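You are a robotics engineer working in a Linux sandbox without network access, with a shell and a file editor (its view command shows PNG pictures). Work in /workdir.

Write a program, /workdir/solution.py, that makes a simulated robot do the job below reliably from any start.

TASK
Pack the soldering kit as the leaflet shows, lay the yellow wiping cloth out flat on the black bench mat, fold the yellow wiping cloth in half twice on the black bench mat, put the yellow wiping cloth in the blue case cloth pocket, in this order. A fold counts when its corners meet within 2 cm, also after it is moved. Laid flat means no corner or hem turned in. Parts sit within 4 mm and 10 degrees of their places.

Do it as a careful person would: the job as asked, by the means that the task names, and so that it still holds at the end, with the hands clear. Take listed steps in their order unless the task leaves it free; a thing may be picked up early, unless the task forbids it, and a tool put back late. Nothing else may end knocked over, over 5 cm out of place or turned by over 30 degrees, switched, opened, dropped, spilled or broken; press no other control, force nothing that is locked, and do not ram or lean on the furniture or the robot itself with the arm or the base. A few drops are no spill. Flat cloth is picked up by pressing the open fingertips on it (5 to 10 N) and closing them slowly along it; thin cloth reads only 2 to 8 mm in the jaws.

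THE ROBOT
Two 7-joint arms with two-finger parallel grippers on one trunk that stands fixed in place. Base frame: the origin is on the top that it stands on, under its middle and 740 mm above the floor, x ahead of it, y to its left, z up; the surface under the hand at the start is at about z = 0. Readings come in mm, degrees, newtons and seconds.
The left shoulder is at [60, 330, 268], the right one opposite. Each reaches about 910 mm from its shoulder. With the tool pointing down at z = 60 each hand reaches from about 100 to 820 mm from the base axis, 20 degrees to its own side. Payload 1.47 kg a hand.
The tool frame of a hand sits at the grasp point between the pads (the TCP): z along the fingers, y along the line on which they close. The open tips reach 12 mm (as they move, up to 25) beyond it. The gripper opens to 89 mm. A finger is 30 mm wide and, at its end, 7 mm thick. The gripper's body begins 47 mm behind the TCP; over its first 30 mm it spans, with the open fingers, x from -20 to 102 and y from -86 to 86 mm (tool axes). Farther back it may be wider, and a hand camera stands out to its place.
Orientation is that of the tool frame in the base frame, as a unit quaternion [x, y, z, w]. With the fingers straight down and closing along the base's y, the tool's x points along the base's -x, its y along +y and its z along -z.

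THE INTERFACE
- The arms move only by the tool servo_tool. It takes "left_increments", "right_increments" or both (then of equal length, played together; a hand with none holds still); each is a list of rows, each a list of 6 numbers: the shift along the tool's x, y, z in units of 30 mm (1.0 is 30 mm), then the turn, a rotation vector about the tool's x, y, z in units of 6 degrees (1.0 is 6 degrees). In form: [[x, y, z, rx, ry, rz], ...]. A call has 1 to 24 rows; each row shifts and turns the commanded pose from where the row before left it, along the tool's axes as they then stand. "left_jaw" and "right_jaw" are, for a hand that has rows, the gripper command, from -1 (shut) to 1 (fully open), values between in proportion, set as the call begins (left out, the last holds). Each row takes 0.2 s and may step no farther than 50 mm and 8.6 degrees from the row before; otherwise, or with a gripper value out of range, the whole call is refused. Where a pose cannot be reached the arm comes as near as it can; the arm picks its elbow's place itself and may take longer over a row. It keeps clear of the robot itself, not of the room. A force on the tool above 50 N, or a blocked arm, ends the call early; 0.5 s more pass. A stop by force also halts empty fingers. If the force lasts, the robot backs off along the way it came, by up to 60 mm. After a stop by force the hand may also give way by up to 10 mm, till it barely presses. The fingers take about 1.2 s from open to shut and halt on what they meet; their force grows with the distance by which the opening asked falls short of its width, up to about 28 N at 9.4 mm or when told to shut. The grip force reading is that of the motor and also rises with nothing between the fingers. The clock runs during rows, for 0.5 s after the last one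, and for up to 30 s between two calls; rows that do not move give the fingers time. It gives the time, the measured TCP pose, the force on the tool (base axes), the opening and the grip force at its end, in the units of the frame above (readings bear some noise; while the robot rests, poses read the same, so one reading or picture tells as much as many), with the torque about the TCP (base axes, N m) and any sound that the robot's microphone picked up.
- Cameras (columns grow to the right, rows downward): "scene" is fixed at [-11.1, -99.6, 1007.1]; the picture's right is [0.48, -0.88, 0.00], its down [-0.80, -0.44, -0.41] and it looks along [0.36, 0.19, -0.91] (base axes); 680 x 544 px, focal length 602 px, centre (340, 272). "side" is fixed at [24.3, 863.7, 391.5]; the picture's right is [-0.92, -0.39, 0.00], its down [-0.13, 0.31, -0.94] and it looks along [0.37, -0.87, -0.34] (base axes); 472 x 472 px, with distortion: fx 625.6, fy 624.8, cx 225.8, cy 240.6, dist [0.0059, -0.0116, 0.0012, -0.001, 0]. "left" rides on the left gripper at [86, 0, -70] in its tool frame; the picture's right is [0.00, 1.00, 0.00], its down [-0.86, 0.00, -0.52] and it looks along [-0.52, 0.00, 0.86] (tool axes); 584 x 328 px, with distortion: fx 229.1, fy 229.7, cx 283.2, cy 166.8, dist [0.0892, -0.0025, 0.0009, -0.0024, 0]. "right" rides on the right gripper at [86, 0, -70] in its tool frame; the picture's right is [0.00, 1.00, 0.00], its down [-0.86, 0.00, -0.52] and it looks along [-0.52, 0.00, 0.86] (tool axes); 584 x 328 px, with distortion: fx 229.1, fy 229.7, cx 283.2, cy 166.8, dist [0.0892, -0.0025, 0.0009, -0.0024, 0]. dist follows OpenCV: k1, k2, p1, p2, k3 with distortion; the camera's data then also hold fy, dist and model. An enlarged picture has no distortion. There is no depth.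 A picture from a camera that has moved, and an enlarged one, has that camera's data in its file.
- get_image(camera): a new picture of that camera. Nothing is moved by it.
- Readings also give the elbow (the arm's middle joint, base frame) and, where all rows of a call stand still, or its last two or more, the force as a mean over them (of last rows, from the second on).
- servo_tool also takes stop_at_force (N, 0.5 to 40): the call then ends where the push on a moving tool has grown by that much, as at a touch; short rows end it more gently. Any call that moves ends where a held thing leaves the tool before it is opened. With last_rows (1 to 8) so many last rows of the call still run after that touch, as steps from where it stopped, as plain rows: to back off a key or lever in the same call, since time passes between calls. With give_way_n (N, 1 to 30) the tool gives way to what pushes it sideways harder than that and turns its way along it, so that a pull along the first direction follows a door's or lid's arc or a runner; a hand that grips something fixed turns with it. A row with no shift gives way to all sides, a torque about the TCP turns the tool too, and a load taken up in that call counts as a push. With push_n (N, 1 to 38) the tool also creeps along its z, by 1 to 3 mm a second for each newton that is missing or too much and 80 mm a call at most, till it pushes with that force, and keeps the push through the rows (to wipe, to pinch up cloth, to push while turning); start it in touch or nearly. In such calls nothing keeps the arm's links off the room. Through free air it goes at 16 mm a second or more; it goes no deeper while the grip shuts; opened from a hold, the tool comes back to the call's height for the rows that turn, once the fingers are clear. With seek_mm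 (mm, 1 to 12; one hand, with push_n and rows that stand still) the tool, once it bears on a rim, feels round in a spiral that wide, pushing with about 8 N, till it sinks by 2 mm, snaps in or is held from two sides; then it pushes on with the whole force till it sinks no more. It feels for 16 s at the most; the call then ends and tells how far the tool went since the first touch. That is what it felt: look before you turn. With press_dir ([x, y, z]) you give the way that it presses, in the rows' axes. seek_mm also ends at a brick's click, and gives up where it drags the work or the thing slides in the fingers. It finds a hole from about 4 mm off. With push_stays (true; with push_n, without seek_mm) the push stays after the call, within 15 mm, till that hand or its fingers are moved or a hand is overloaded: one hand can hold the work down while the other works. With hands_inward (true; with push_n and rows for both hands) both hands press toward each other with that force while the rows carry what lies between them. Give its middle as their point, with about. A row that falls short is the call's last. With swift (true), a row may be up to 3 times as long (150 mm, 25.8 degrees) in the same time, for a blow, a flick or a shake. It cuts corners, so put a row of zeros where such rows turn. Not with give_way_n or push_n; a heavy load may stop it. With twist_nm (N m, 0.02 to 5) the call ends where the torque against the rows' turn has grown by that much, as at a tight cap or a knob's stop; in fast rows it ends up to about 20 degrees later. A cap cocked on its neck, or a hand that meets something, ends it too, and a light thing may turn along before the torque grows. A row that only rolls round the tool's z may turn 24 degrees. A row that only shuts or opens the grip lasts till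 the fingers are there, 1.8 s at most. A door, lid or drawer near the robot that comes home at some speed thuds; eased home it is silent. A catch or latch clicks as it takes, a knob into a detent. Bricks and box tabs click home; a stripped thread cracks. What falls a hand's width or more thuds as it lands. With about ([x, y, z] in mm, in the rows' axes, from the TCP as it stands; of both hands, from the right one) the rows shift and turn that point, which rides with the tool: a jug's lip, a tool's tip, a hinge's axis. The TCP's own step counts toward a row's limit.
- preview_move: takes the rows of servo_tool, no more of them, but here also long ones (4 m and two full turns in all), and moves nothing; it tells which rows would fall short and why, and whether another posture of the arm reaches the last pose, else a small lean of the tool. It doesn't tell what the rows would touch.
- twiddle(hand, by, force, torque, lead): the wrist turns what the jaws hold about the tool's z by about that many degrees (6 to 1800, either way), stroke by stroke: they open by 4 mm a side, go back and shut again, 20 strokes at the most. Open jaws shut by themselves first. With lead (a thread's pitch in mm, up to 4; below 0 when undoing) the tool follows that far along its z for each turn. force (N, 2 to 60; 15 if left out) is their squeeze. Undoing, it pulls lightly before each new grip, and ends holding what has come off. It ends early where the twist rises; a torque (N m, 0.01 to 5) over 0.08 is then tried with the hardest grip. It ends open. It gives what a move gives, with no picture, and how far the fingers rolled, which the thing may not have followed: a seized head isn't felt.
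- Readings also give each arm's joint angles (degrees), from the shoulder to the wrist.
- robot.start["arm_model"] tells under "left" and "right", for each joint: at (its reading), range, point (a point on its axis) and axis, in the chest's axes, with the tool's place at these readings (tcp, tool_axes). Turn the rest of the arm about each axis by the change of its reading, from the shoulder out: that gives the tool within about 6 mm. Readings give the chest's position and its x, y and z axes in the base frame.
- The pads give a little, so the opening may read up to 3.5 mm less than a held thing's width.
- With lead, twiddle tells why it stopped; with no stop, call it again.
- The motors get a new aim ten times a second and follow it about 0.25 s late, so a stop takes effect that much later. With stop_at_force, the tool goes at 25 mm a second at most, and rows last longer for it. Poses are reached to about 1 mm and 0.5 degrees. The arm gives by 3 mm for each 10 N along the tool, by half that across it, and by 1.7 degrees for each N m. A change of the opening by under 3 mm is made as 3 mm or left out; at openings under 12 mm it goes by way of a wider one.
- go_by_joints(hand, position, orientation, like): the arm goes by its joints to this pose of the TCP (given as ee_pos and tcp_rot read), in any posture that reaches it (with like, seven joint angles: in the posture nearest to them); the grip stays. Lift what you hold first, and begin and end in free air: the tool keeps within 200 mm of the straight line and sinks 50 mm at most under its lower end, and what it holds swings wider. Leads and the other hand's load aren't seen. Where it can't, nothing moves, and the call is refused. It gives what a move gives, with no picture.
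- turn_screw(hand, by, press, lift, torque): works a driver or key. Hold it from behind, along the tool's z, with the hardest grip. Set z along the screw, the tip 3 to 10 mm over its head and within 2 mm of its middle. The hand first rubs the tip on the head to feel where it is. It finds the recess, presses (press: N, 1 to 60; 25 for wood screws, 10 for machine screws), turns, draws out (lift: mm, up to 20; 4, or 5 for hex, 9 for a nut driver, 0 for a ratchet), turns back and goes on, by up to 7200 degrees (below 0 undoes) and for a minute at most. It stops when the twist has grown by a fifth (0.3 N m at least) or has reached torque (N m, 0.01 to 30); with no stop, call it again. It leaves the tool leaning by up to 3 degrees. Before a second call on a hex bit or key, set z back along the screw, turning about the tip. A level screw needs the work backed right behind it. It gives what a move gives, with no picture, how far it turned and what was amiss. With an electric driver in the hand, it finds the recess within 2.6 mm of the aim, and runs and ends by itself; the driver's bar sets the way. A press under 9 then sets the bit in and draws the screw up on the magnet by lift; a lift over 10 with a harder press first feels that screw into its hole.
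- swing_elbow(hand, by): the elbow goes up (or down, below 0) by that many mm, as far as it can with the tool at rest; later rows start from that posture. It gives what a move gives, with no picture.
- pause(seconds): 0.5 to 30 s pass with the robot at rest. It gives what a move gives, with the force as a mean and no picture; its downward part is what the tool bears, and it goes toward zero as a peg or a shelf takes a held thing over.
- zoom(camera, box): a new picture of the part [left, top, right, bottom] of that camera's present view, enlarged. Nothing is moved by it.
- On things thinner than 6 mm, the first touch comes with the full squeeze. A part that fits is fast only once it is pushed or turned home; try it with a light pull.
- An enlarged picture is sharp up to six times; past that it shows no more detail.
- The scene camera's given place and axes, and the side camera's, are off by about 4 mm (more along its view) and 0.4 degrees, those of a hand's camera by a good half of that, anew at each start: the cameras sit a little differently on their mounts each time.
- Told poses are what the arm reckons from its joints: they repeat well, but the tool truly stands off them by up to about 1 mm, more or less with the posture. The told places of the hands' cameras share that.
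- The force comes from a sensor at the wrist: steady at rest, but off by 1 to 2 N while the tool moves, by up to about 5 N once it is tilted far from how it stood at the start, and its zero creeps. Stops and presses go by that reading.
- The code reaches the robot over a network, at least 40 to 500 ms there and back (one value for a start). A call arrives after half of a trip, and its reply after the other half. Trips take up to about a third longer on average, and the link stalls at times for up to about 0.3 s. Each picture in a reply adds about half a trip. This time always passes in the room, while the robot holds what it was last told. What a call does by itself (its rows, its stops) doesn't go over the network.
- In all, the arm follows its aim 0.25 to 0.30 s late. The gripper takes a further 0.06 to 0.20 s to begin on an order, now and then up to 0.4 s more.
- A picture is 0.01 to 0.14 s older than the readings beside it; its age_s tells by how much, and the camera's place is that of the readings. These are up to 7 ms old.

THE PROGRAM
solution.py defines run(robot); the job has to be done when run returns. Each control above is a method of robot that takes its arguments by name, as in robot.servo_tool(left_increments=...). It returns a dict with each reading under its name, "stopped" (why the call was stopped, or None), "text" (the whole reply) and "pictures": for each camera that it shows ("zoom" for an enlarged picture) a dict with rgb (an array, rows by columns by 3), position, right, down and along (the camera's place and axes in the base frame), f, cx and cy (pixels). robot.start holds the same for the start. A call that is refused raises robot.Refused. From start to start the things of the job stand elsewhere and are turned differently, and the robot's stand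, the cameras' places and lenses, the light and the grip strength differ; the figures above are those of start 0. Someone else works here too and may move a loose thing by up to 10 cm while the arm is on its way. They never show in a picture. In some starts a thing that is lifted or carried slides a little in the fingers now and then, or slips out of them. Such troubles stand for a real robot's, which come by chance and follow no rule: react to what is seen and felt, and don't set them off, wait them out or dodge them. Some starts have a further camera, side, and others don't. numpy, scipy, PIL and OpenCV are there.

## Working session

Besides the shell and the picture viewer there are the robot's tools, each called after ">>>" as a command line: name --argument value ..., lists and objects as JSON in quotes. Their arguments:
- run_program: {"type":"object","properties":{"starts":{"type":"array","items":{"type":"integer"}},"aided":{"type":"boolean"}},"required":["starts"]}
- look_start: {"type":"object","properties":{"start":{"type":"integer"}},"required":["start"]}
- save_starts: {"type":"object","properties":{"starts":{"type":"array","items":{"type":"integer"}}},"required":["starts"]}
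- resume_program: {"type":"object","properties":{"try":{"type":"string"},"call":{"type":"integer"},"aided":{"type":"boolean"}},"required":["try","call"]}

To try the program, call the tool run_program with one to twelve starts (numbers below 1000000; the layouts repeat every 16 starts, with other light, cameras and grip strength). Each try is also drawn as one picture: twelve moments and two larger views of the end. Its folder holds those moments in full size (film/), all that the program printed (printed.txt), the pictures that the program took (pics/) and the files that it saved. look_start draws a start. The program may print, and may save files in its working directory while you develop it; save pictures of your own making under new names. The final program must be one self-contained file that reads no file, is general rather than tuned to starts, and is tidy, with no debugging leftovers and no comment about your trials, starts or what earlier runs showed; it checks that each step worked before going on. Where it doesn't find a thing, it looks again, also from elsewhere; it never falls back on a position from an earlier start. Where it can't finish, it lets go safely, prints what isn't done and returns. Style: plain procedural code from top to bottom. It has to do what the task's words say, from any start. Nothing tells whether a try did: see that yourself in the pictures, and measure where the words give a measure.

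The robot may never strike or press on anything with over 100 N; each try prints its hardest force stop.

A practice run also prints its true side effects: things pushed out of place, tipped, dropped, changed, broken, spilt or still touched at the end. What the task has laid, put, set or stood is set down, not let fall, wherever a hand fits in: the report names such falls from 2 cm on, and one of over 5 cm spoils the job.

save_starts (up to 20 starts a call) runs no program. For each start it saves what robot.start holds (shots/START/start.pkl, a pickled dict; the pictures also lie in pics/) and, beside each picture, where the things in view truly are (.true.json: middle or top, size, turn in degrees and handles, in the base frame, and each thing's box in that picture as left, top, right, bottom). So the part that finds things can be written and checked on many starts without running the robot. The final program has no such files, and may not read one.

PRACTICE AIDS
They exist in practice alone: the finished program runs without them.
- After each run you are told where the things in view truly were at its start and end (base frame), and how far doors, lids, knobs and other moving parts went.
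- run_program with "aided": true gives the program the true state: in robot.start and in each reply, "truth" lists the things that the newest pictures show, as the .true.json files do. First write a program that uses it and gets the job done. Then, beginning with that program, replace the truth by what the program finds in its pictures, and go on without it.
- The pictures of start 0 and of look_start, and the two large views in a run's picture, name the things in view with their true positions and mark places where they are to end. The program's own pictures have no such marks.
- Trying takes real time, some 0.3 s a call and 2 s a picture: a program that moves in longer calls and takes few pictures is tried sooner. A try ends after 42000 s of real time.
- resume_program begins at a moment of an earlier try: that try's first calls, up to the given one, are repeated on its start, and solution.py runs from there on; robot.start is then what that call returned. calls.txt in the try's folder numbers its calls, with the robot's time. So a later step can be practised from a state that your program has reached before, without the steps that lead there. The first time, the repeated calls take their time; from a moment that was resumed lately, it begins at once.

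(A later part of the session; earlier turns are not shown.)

```bash
cd /workdir; for s in 5 14; do echo == $s; grep -v -e calibrate -e '  case' -e carried -e rewinding -e 'in hand' -e lowered -e '  rim' -e gripped -e 'before grip' -e seated runs/011_start$s/log.txt | sed 's/  */ /g; s/^\[[^#]*//' | cut -c1-130; done
```

```text
== 5
#18] case [344.5 179.3 0. ] -0.11 [array([-0.3, 2.5, -4.4]), array([ 2.6, -0.7, 3.4]), array([-1.5, 0.4, -0.1])]
#31] missing []
#33] gel bottle right 0.0 [ 377.7 -120. 66.5 -105. 0. 0. ] [ 314.4 192.2 68.5 -105.1 0. 0. ] [126, 126, 114]
#55] gas can right 0.0 [ 140.6 -132.7 80.9 -105. 0. 0. ] [ 314.5 253.2 82.9 -105.1 0. 0. ] [177, 177, 129]
#60] not picked None 54.4
#69] gas can left 0.0 [ 143.2 -132.9 80.9 45. 0. 0. ] [314.5 253.2 82.9 44.9 0. 0. ] [177, 177, 129]
#73] not picked None 54.0
#82] gas can left 0.0 [ 143.2 -132.6 80.9 45. 0. 0. ] [314.5 253.2 82.9 44.9 0. 0. ] [177, 177, 129]
#86] not picked None 54.0
#95] gas can left 0.0 [ 143.3 -132.9 80.9 45. 0. 0. ] [314.5 253.2 82.9 44.9 0. 0. ] [177, 177, 129]
#99] not picked None 54.0
#114] gas can right 0.0 [ 140.8 -132.7 80.9 -105. 0. 0. ] [ 314.5 253.2 82.9 -105.1 0. 0. ] [177, 177, 129]
#118] not picked None 54.4
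#127] gas can left 0.0 [ 143.1 -133. 80.9 45. 0. 0. ] [314.5 253.2 82.9 44.9 0. 0. ] [177, 177, 129]
#131] not picked None 54.0
#131] NOT PACKED gas can
#137] red brush right 3.0 [272.1 -82.8 32.8 3.3 -23. -0. ] [314.2 121.4 67.6 -90.1 67. 0. ] [138, 138, 114]
#160] blue brush right 1.8 [ 262.2 -142.1 32.8 1.4 -23. 0. ] [314.1 77.5 67.6 -90.1 67. 0. ] [174, 174, 114]
#169] not picked None 36.0
#171] blue brush right 1.8 [ 261.8 -141.5 32.8 1.4 -23. 0. ] [314.1 77.5 67.6 -90.1 67. 0. ] [174, 174, 114]
#177] not picked None 36.0
#179] blue brush right 1.8 [ 261.7 -141.7 32.8 1.3 -23. 0. ] [314.1 77.5 67.6 -90.1 67. 0. ] [174, 174, 114]
#185] not picked None 36.0
#187] blue brush right 1.8 [ 262.4 -141.7 32.8 1.4 -23. 0. ] [314.1 77.5 67.6 -90.1 67. 0. ] [174, 174, 114]
#193] not picked None 36.0
#195] blue brush right 1.8 [ 262.3 -141.8 32.8 1.3 -23. 0. ] [314.1 77.5 67.6 -90.1 67. 0. ] [174, 174, 114]
#201] not picked None 36.0
#203] blue brush right 1.8 [ 262.3 -141.9 32.8 1.3 -23. 0. ] [314.1 77.5 67.6 -90.1 67. 0. ] [174, 174, 114]
#209] not picked None 36.0
#209] NOT PACKED blue brush
#211] tape spool right 5.0 [309.7 -9.1 37.8 -15. 0. 0. ] [252.2 106.5 39.8 -0.1 0. 0. ] [92, 92, 68]
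#233] solder reel right 0.8 [396.9 -14. 43.1 -15. 0. 0. ] [252.3 175.4 45.1 -15.1 0. 0. ] [97, 97, 97, 73]
#245] LOST solder reel 35.6 [395.9 -12.7 97.3 -15.1 -0.1 0.2]
#345] NOT PACKED solder reel
#347] flux tin left 1.2 [ 363.1 -232.8 39.3 15. 0. 0. ] [252.5 249.3 41.3 14.9 0. 0. ] [93, 93, 93, 69]
#370] olive box left 3.9 [192.4 24.3 40.6 165.6 0. 0. ] [195.3 124.6 42.6 89.9 0. 0. ] [83, 83, 71]
#381] LOST olive box 21.2 [192.3 23.7 82. 165.3 0. 0.1]
#387] olive box right 4.0 [188.1 25.5 40.6 -10.6 0. 0. ] [195.3 124.6 42.6 -90.1 0. 0. ] [83, 83, 71]
#409] abrasive block right 4.9 [ 266.7 -239.4 39.6 -84.7 0. 0. ] [195.5 227.4 41.6 -90.1 0. 0. ] [94, 94, 70]
== 14
#17] case [345.3 329.5 0. ] 0.29 [array([ 1.7, -2. , -3.3]), array([ 1.2, -1.1, -2.5]), array([0.4, 3.2, 2.9])]
#21] missing []
#23] gel bottle left 1.0 [372.9 141.8 66.5 90. 0. 0. ] [315. 342.2 68.5 90.3 0. 0. ] [126, 126, 114]
#45] gas can left 0.0 [406.7 70.9 80.9 60. 0. 0. ] [314.7 403.2 82.9 60.3 0. 0. ] [177, 177, 129]
#66] NO WAY red brush
#70] blue brush right 2.8 [364.3 -5.3 32.8 0.2 -23. 0. ] [315.6 227.5 67.6 -89.7 67. 0. ] [138, 138, 114]
#93] tape spool right 4.2 [265.1 -79.8 37.8 -15. 0. 0. ] [253.5 256. 39.8 -14.7 0. 0. ] [92, 92, 68]
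#119] solder reel left 1.6 [297.8 132.7 43.1 15. 0. 0. ] [253.1 324.9 45.1 15.3 0. 0. ] [97, 97, 97, 73]
#142] flux tin left 1.2 [161.7 72.6 39.3 15. 0. 0. ] [252.8 398.8 41.3 15.3 0. 0. ] [105, 105, 69]
#209] LOST flux tin 50.4 [228.2 316.3 61.9 15.5 1. 0.4]
#222] flux tin left 2.2 [173.5 75.4 39.3 15. 0. 0. ] [252.8 398.8 41.3 15.3 0. 0. ] [105, 105, 69]
#247] olive box right 4.3 [215.6 147.9 40.6 -6. 0. 0. ] [196.5 273.7 42.6 -89.7 0. 0. ] [71, 71, 71]
#271] cannot right [[202, 276, 101, -90, 0, 0], [201, -105, 101, -97, 20, 0], [201, -105, 101, -97, 20, 0], [201, -105, 41, -97, 2
#273] cannot right [[202, 276, 99, -90, 0, 0], [202, -100, 99, -97, 0, 0], [202, -100, 99, -97, 0, 0], [202, -100, 39, -97, 0, 0],
#275] cannot right [[202, 276, 91, -90, 0, 0], [202, -100, 91, -7, 0, 0], [202, -100, 91, -7, 0, 0], [202, -100, 31, -7, 0, 0], [2
#277] cannot right [[202, 276, 93, -90, 0, 0], [199, -99, 93, -187, 24, 0], [199, -99, 93, -187, 24, 0], [199, -99, 33, -187, 24, 
#279] cannot right [[202, 276, 93, -90, 0, 0], [205, -100, 93, -7, 25, 0], [205, -100, 93, -7, 25, 0], [205, -100, 33, -7, 25, 0],
#281] cannot right [[202, 276, 101, -90, 0, 0], [202, -95, 101, -97, -20, 0], [202, -95, 101, -97, -20, 0], [202, -95, 41, -97, -2
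#286] cannot left [[329, 589, 371, 30, 0, 0], [202, -100, 371, 82, 0, 0], [202, -100, 99, 82, 0, 0], [202, -100, 39, 82, 0, 0], [2
#288] cannot left [[329, 589, 371, 30, 0, 0], [202, -95, 371, 82, 19, 0], [202, -95, 101, 82, 19, 0], [202, -95, 41, 82, 19, 0], [
#289] cannot left [[329, 589, 371, 30, 0, 0], [202, -95, 371, 82, 19, 0], [202, -95, 101, 82, 19, 0], [202, -95, 41, 82, 19, 0], [
#290] abrasive block left 8.8 [203. -95. 41.2 82.8 20. 0. ] [195.9 381.8 43.2 90.3 20. 0. ] [131, 131, 131, 71]
#339] LOST abrasive block 32.1 [195.7 383.9 70. 89.8 19.5 0.3]
#392] cannot left [[330, 590, 369, 29, 0, 0], [320, 61, 369, 8, 0, 0], [320, 61, 99, 8, 0, 0], [320, 61, 39, 8, 0, 0], [320, 61, 1
#394] cannot left [[330, 590, 369, 29, 0, 0], [325, 62, 369, 8, 19, 0], [325, 62, 101, 8, 19, 0], [325, 62, 41, 8, 19, 0], [325, 6
#395] abrasive block left 9.8 [325.8 62.4 41.2 9. 20. 0. ] [195.9 381.8 43.2 90.3 20. 0. ] [167, 167, 71]
#399] not picked None 46.1
#437] cannot left [[327, 589, 373, 30, 0, 0], [321, 61, 373, 8, 0, 0], [321, 61, 99, 8, 0, 0], [321, 61, 39, 8, 0, 0], [321, 61, 1
#439] cannot left [[327, 589, 373, 30, 0, 0], [326, 62, 373, 8, 19, 0], [326, 62, 101, 8, 19, 0], [326, 62, 41, 8, 19, 0], [326, 6
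#440] abrasive block left 9.9 [326.3 62.6 41.2 8.9 20. 0. ] [195.9 381.8 43.2 90.3 20. 0. ] [167, 167, 71]
#444] not picked None 46.1
#462] cannot left [[329, 590, 370, 29, 0, 0], [320, 61, 370, 9, 0, 0], [320, 61, 99, 9, 0, 0], [320, 61, 39, 9, 0, 0], [320, 61, 1
#464] abrasive block left 9.8 [326.1 62.4 41.2 9. 20. 0. ] [195.9 381.8 43.2 90.3 20. 0. ] [119, 119, 119, 71]
#468] not picked None 46.1
#468] NOT PACKED abrasive block
```

```bash
cd /workdir && cat build.sh && wc src/* h14.py e14.py
```

```text
#!/bin/sh
# build.sh [extra file]: development build (with logging); the final one leaves out z_dev
cd /workdir; cat src/[a-z]_*.py $1 > solution.py; python3 -c "import solution"
  127   594  4690 src/a_head.py
  230  1350 10759 src/b_vision.py
  133   782  6268 src/c_find.py
  236  1279 10041 src/d_motion.py
  123   723  5835 src/e_look.py
  295  1802 14378 src/f_pack.py
  235  1615 12452 src/g_cloth.py
   25    89   955 src/y_run.py
   39   195  1896 src/z_dev.py
  102   918  6226 h14.py
  113  1073  6223 e14.py
 1658 10420 79723 total
```

```bash
cd /workdir && cat src/a_head.py src/b_vision.py
```

```text
"""Packs the soldering kit, lays the wiping cloth flat, folds it twice and stows it.

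Lengths are in mm and angles in degrees. A thing's pose is a 4 x 4 matrix. A hand's
stance is (x, y, z, yaw, tilt, roll): at zero the fingers point down and the hand camera
is on the robot's side; a positive tilt raises the camera.
"""
import math

import cv2
import numpy as np
from scipy.ndimage import gaussian_filter1d, map_coordinates
from scipy.optimize import least_squares
from scipy.spatial.transform import Rotation


# ---------------------------------------------------------------- geometry

def turn(axis, degrees):
    return Rotation.from_euler(axis, degrees, degrees=True).as_matrix()


def frame(place=(0, 0, 0), rotation=np.eye(3)):
    pose = np.eye(4)
    pose[:3, :3], pose[:3, 3] = rotation, place
    return pose


def apply(pose, points):
    return np.asarray(points, float) @ pose[:3, :3].T + pose[:3, 3]


def nudge(step):
    """The pose for a small shift and rotation vector."""
    return frame(step[:3], Rotation.from_rotvec(step[3:], degrees=True).as_matrix())


def heading(pose):
    return math.degrees(math.atan2(pose[1, 0], pose[0, 0]))


def unit(vectors):
    return vectors / (np.linalg.norm(vectors, axis=-1, keepdims=True) + 1e-9)


def lattice(*axes):
    return np.stack(np.meshgrid(*axes, indexing='ij'), -1).reshape(-1, len(axes)).astype(float)


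def lathe(*rings):
    """Vertices of a round body from its (height, radius) rings."""
    a = np.linspace(0, 2 * np.pi, 32, endpoint=False)
    return np.vstack([np.c_[r * np.cos(a), r * np.sin(a), 0 * a + z] for z, r in rings])


def brick(x, y, z):
    """Vertices of a box that stands on the origin."""
    return lattice([-x / 2, x / 2], [-y / 2, y / 2], [0, z])


# ---------------------------------------------------------------- the things of the job

# Each part: its coloured convex pieces, its size, its recess in the case and the height
# on it that the fingertips reach down to. They are listed in the leaflet's order.
PARTS = {
    'gel bottle': dict(
        pieces=[('blue', lathe((62, 11), (75, 11), (76, 10))),
                ('white', lathe((0, 15.7), (1, 16.5), (57, 16.5), (62, 11.5)))],
        size=(33, 33, 76), recess=(-30.2, 12.9, 18.2), tips=40),
    'gas can': dict(
        pieces=[('orange', lathe((0, 18.8), (1, 19.7), (84, 19.7), (90, 14))),
                ('black', lathe((90, 12.4), (105, 12.4), (106, 11.4)))],
        size=(40, 40, 106), recess=(-30.2, 73.9, 21.3), tips=55),
    'red brush': dict(
        pieces=[('red', lathe((0, 9.7), (2, 11.2), (69, 11.2), (72, 9))), ('steel', lathe((96, 8.2), (120, 8.2)))],
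        size=(22, 22, 120), recess=(-30.2, -38.1, 12.2), tips=40),
    'blue brush': dict(
        pieces=[('blue', lathe((0, 9.7), (2, 11.2), (69, 11.2), (72, 9))), ('steel', lathe((96, 10.4), (120, 10.4)))],
        size=(22, 22, 120), recess=(-30.2, -82, 12.2), tips=40),
    'tape spool': dict(
        pieces=[('white', lathe((22, 20.8), (23.2, 20.8), (24, 20))), ('red', lathe((2, 20.4), (22, 20.4))),
                ('black', lathe((24, 11.4)))],
        size=(41, 41, 24), recess=(-92.2, -73, 22.1), tips=12),
    'solder reel': dict(
        pieces=[('green', lathe((39, 23.3), (41, 23.3), (42, 22.3))), ('green', lathe((0, 23.2), (3, 23.2)))],
        size=(47, 47, 42), recess=(-92.2, -4.1, 24.7), tips=18),
    'flux tin': dict(
        pieces=[('ochre', lathe((23, 26.2), (30, 26.2), (31, 25.2)))],
        size=(52, 52, 31), recess=(-92.2, 69.8, 27.4), tips=15),
    'olive box': dict(
        pieces=[('tan', brick(31.6, 55.6, 27.8))],
        size=(32, 56, 28), recess=(-149.1, -55, 17.5, 29.5), tips=14),
    'abrasive block': dict(
        pieces=[('brown', brick(31.4, 77.4, 25.7))],
        size=(32, 78, 26), recess=(-149.1, 47.8, 17.5, 40.5), tips=13),
}
CASE_HALF = (180, 110)
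CASE_WALL = 4
CASE_RIM = 38
CASE_FLOOR = 4
HIGH_FOAM, LOW_FOAM = 36, 18
HIGH_FOAM_X = (-57.4, -3.4)
MAT_HALF = (167.5, 190)
MAT_TOP = 2

# Each colour's hue and its tolerance.
COLOURS = {'orange': (26, 10), 'red': (2, 13), 'brown': (10, 13), 'tan': (36, 11), 'ochre': (42, 9),
           'yellow': (48, 11), 'green': (140, 28), 'blue': (218, 20)}


def is_round(name):
    return len(PARTS[name]['recess']) == 3


def foam_top(name):
    return HIGH_FOAM if PARTS[name]['recess'][0] > HIGH_FOAM_X[0] else LOW_FOAM


def seat(name, case):
    """The pose of a part when it sits in its recess."""
    return case @ frame((*PARTS[name]['recess'][:2], CASE_FLOOR))


def hull_of(name):
    """Vertices of the plain solid that encloses a part."""
    x, y, z = PARTS[name]['size']
    return lathe((0, x / 2), (z, x / 2)) if is_round(name) else brick(x, y, z)


# ---------------------------------------------------------------- pictures

def white_gains(rgb):
    """Channel gains that turn a camera's greys neutral."""
    pixels = rgb.reshape(-1, 3)[::7].astype(float) + 1
    gains = np.ones(3)
    for share in (50, 40, 30):
        lit = pixels[(pixels.max(1) > 60) & (pixels.max(1) < 245)]
        tint = np.ptp(lit * gains, axis=1) / lit.max(1)
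        grey = lit[tint <= np.percentile(tint, share)]
        gains = np.median(grey.mean(1, keepdims=True) / grey, 0)
    return gains


def prepare(picture, gains, mount):
    """A view: the picture in neutral colours, with its camera's corrected pose."""
    view = {key: picture[key] for key in ('f', 'cx', 'cy')}
    view['fy'] = picture.get('fy', picture['f'])
    view['dist'] = picture.get('dist', np.zeros(5))
    axes = np.column_stack([picture['right'], picture['down'], picture['along']])
    view['pose'] = frame(picture['position'], axes) @ mount
    view['rgb'] = cv2.GaussianBlur((picture['rgb'] * gains).astype(np.float32), (0, 0), 0.8)
    view['masks'] = {}
    return view


def project(view, points, camera=None):
    camera = view['pose'] if camera is None else camera
    local = (np.asarray(points, float) - camera[:3, 3]) @ camera[:3, :3]
    depth = np.maximum(local[..., 2], 1)
    x, y = np.clip(local[..., 0] / depth, -3, 3), np.clip(local[..., 1] / depth, -3, 3)
    k1, k2, p1, p2, k3 = view['dist']
    r2 = x * x + y * y
    radial = 1 + r2 * (k1 + r2 * (k2 + r2 * k3))
    u = x * radial + 2 * p1 * x * y + p2 * (r2 + 2 * x * x)
    v = y * radial + p1 * (r2 + 2 * y * y) + 2 * p2 * x * y
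    return np.stack([view['f'] * u + view['cx'], view['fy'] * v + view['cy']], -1)


def in_view(view, pixels, margin=2):
    return ((pixels > margin) & (pixels < np.array(view['rgb'].shape[1::-1]) - margin)).all(-1)


def pixels_per_mm(view, points):
    return view['f'] / np.maximum((points - view['pose'][:3, 3]) @ view['pose'][:3, 2], 20)


def ramp(value, middle, width):
    return np.clip((value - middle) / width + 0.5, 0, 1)


def mask(view, colour):
    """How much each pixel has the colour; a clear difference amounts to about 1."""
    if colour not in view['masks']:
        rgb = view['rgb']
        top, low = rgb.max(2), rgb.min(2)
        if colour in ('white', 'steel'):
            value = np.log(low + 10) / 1.3
        elif colour == 'black':
            value = -np.log(top + 10) / 1.3
        elif colour == 'mat':
            value = ramp(-top / (np.percentile(top, 6) + 5), -1.4, .4)
        elif colour == 'not foam':
            red = rgb[..., 0] - 0.6 * np.maximum(rgb[..., 2] - rgb[..., 0], 0)
            value = -np.sqrt(np.maximum(red, 14)) / 3.5
        else:
            hue, tolerance = COLOURS[colour]
            off = np.abs((cv2.cvtColor(rgb, cv2.COLOR_RGB2HSV)[..., 0] - hue + 180) % 360 - 180)
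            value = ramp(-off, -tolerance, 6) * ramp((top - low) / (top + 40), .26, .16)
        view['masks'][colour] = value.astype(np.float32)
    return view['masks'][colour]


def sample(image, pixels):
    return map_coordinates(image, [pixels[..., 1] - .5, pixels[..., 0] - .5], order=1, mode='nearest')


def bench_map(view, image, corner, shape, step, height):
    """The picture laid onto a level plane: rows run along x and columns along y."""
    points = lattice(np.arange(shape[0]) * step + corner[0], np.arange(shape[1]) * step + corner[1], [height])
    pixels = project(view, points)
    return (sample(image, pixels) * in_view(view, pixels)).reshape(shape).astype(np.float32)


def cover(view, solids):
    """The pixels that these convex solids hide."""
    hidden = np.zeros(view['rgb'].shape[:2], np.float32)
    for vertices in solids:
        cv2.fillConvexPoly(hidden, cv2.convexHull(project(view, vertices).astype(np.int32)), 1)
    return hidden


# ---------------------------------------------------------------- fitting models to edges

def outline(view, pose, vertices):
    """Points along a convex solid's outline (own frame), with outward normals in the picture."""
    pixels = project(view, apply(pose, vertices)).astype(np.float32)
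    ring = cv2.convexHull(pixels, returnPoints=False)[:, 0]
    ring = np.r_[ring, ring[0]]
    along = np.r_[0, np.cumsum(np.linalg.norm(np.diff(vertices[ring], axis=0), axis=1))]
    marks = np.arange(1, along[-1], 2.0)
    if not len(marks):
        return np.empty((0, 3)), np.empty((0, 2))
    points, ahead = (np.column_stack([np.interp(marks + shift, along, axis, period=along[-1])
                                      for axis in vertices[ring].T]) for shift in (-0.2, 0.2))
    here = project(view, apply(pose, points))
    normals = unit(project(view, apply(pose, ahead)) - here) @ [[0, -1], [1, 0]]
    return points, normals * np.sign(((here - pixels.mean(0)) * normals).sum(1, keepdims=True))


def part_edges(name, hidden=None):
    """A function that lists the part's visible edges as (colour, points, normals)."""
    def edges(view, pose):
        pieces = sorted(PARTS[name]['pieces'],
                        key=lambda piece: np.linalg.norm(apply(pose, piece[1].mean(0)) - view['pose'][:3, 3]))
        found = []
        for index, (colour, vertices) in enumerate(pieces):
            points, normals = outline(view, pose, vertices)
            pixels = project(view, apply(pose, points))
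            free = sample(cover(view, [apply(pose, near) for _, near in pieces[:index]]), pixels) < .5
            found.append((colour, points[free], normals[free]))
        return found
    return edges


def level_edges(colour, points, outward, solids=()):
    """The same for level edges; outward points away from the colour."""
    def edges(view, pose):
        here = project(view, apply(pose, points))
        normals = unit(project(view, apply(pose, points + np.cross(outward, [0, 0, 1]))) - here) @ [[0, -1], [1, 0]]
        normals *= np.sign(((project(view, apply(pose, points + outward)) - here) * normals).sum(1, keepdims=True))
        free = sample(cv2.dilate(cover(view, solids), np.ones((7, 7))), here) < .5
        return [(colour, points[free], normals[free])]
    return edges


def rectangle(x, y, half_x, half_y, z, count=10):
    """Points on a level rectangle's sides, and their outward directions."""
    t = np.linspace(-.85, .85, count)
    sides = [(np.c_[0 * t + s, t], [s, 0, 0]) for s in (-1, 1)] + [(np.c_[t, 0 * t + s], [0, s, 0]) for s in (-1, 1)]
    points = np.vstack([np.c_[side * [half_x, half_y] + [x, y], 0 * t + z] for side, _ in sides])
    return points, np.repeat([way for _, way in sides], count, 0).astype(float)


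def case_edges(solids=()):
    """The rims of the recesses and of the foam."""
    points, outward = [], []
    for name, part in PARTS.items():
        x, y, *half = part['recess']
        if is_round(name):
            spokes = lathe((0, 1))
            rim = spokes * half[0] + [x, y, foam_top(name)], spokes
        else:
            rim = rectangle(x, y, *half, foam_top(name))
        points.append(rim[0])
        outward.append(rim[1])
    inner_x, inner_y = np.array(CASE_HALF) - CASE_WALL
    step, pocket = HIGH_FOAM_X
    for near, far, z in ((-inner_x, step, LOW_FOAM), (step, pocket, HIGH_FOAM)):
        rim, ways = rectangle((near + far) / 2, 0, (far - near) / 2, inner_y, z, 14)
        keep = np.abs(rim[:, 0] - step) > 1
        points.append(rim[keep])
        outward.append(-ways[keep])
    return level_edges('not foam', np.vstack(points), np.vstack(outward), solids)


def match_edges(view, pose, edges, reach):
    """Where the picture shows each model edge, within reach (mm) of where it is expected."""
    steps = np.linspace(-1, 1, 41)
    found, expected = [], 0
    for colour, points, normals in edges(view, pose):
        world = apply(pose, points)
        scale = pixels_per_mm(view, world)
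        span = np.maximum(reach * scale, 2.5)
        here = project(view, world)
        lines = here[:, None] + normals[:, None] * (span[:, None] * steps)[..., None]
        seen = in_view(view, lines).all(1)
        way = normals[:, None]
        gap = way * np.maximum(2.5, .12 * span)[:, None, None]
        fall = sample(mask(view, colour), lines - gap) - sample(mask(view, colour), lines + gap)
        fall = np.abs(fall) if colour == 'steel' else fall
        gap = way * np.maximum(.7, .04 * span)[:, None, None]
        contrast = np.linalg.norm([sample(channel, lines - gap) - sample(channel, lines + gap)
                                   for channel in view['rgb'].transpose(2, 0, 1)], axis=0)
        merit = gaussian_filter1d(np.clip(fall, 0, .4) * contrast, 1, axis=1) * (1 - .3 * steps ** 2)
        best = merit.argmax(1)
        rows = np.arange(len(points))
        good = seen & (fall[rows, best] > .15) & (best > 0) & (best < len(steps) - 1)
        found.append((points[good], lines[rows, best][good], (normals / scale[:, None])[good]))
        expected += seen.sum()
    return [np.concatenate(column) for column in zip(*found)], expected


def snap(views, edges, pose, freedom, reach, mount_freedom=(0,) * 6, pivot=np.eye(4)):
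    """Fits a model to the edges in some views of one camera.

    freedom tells how far the pose may be off along and about the axes of a pivot on the model,
    mount_freedom the same for the camera. Returns the pose, the camera's correction and the share of
    the model's edges that the pictures bear out.
    """
    spread = np.r_[freedom, mount_freedom].astype(float)
    free = spread > 0

    def unpack(x):
        step = np.zeros(12)
        step[free] = x * spread[free]
        return pose @ pivot @ nudge(step[:6]) @ np.linalg.inv(pivot), nudge(step[6:])

    def misfit(x, matches):
        fitted, mount = unpack(x)
        return np.concatenate([((project(view, apply(fitted, points), view['pose'] @ mount) - pixels) * normals).sum(1)
                               for view, ((points, pixels, normals), _) in zip(views, matches)])

    x = np.zeros(free.sum())
    for window in [reach] + [w for w in (10, 7, 5, 3.5, 2.5, 1.5) if w <= reach] + [1.5]:
        fitted, mount = unpack(x)
        matches = [match_edges({**view, 'pose': view['pose'] @ mount}, fitted, edges, window) for view in views]
        if sum(len(match[0][0]) for match in matches) < 12:
            return pose, np.eye(4), 0.0
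        soft = window / 5

        def residuals(x):
            off = misfit(x, matches)
            return np.r_[np.sign(off) * np.sqrt(np.log1p((off / soft) ** 2)), x]
        x = least_squares(residuals, x, diff_step=None, max_nfev=25).x
    tolerance = max(0.7, 0.8 / float(pixels_per_mm(views[0], pose[:3, 3])))
    support = (np.abs(misfit(x, matches)) < tolerance).sum() / max(sum(match[1] for match in matches), 30)
    return (*unpack(x), float(support))
```

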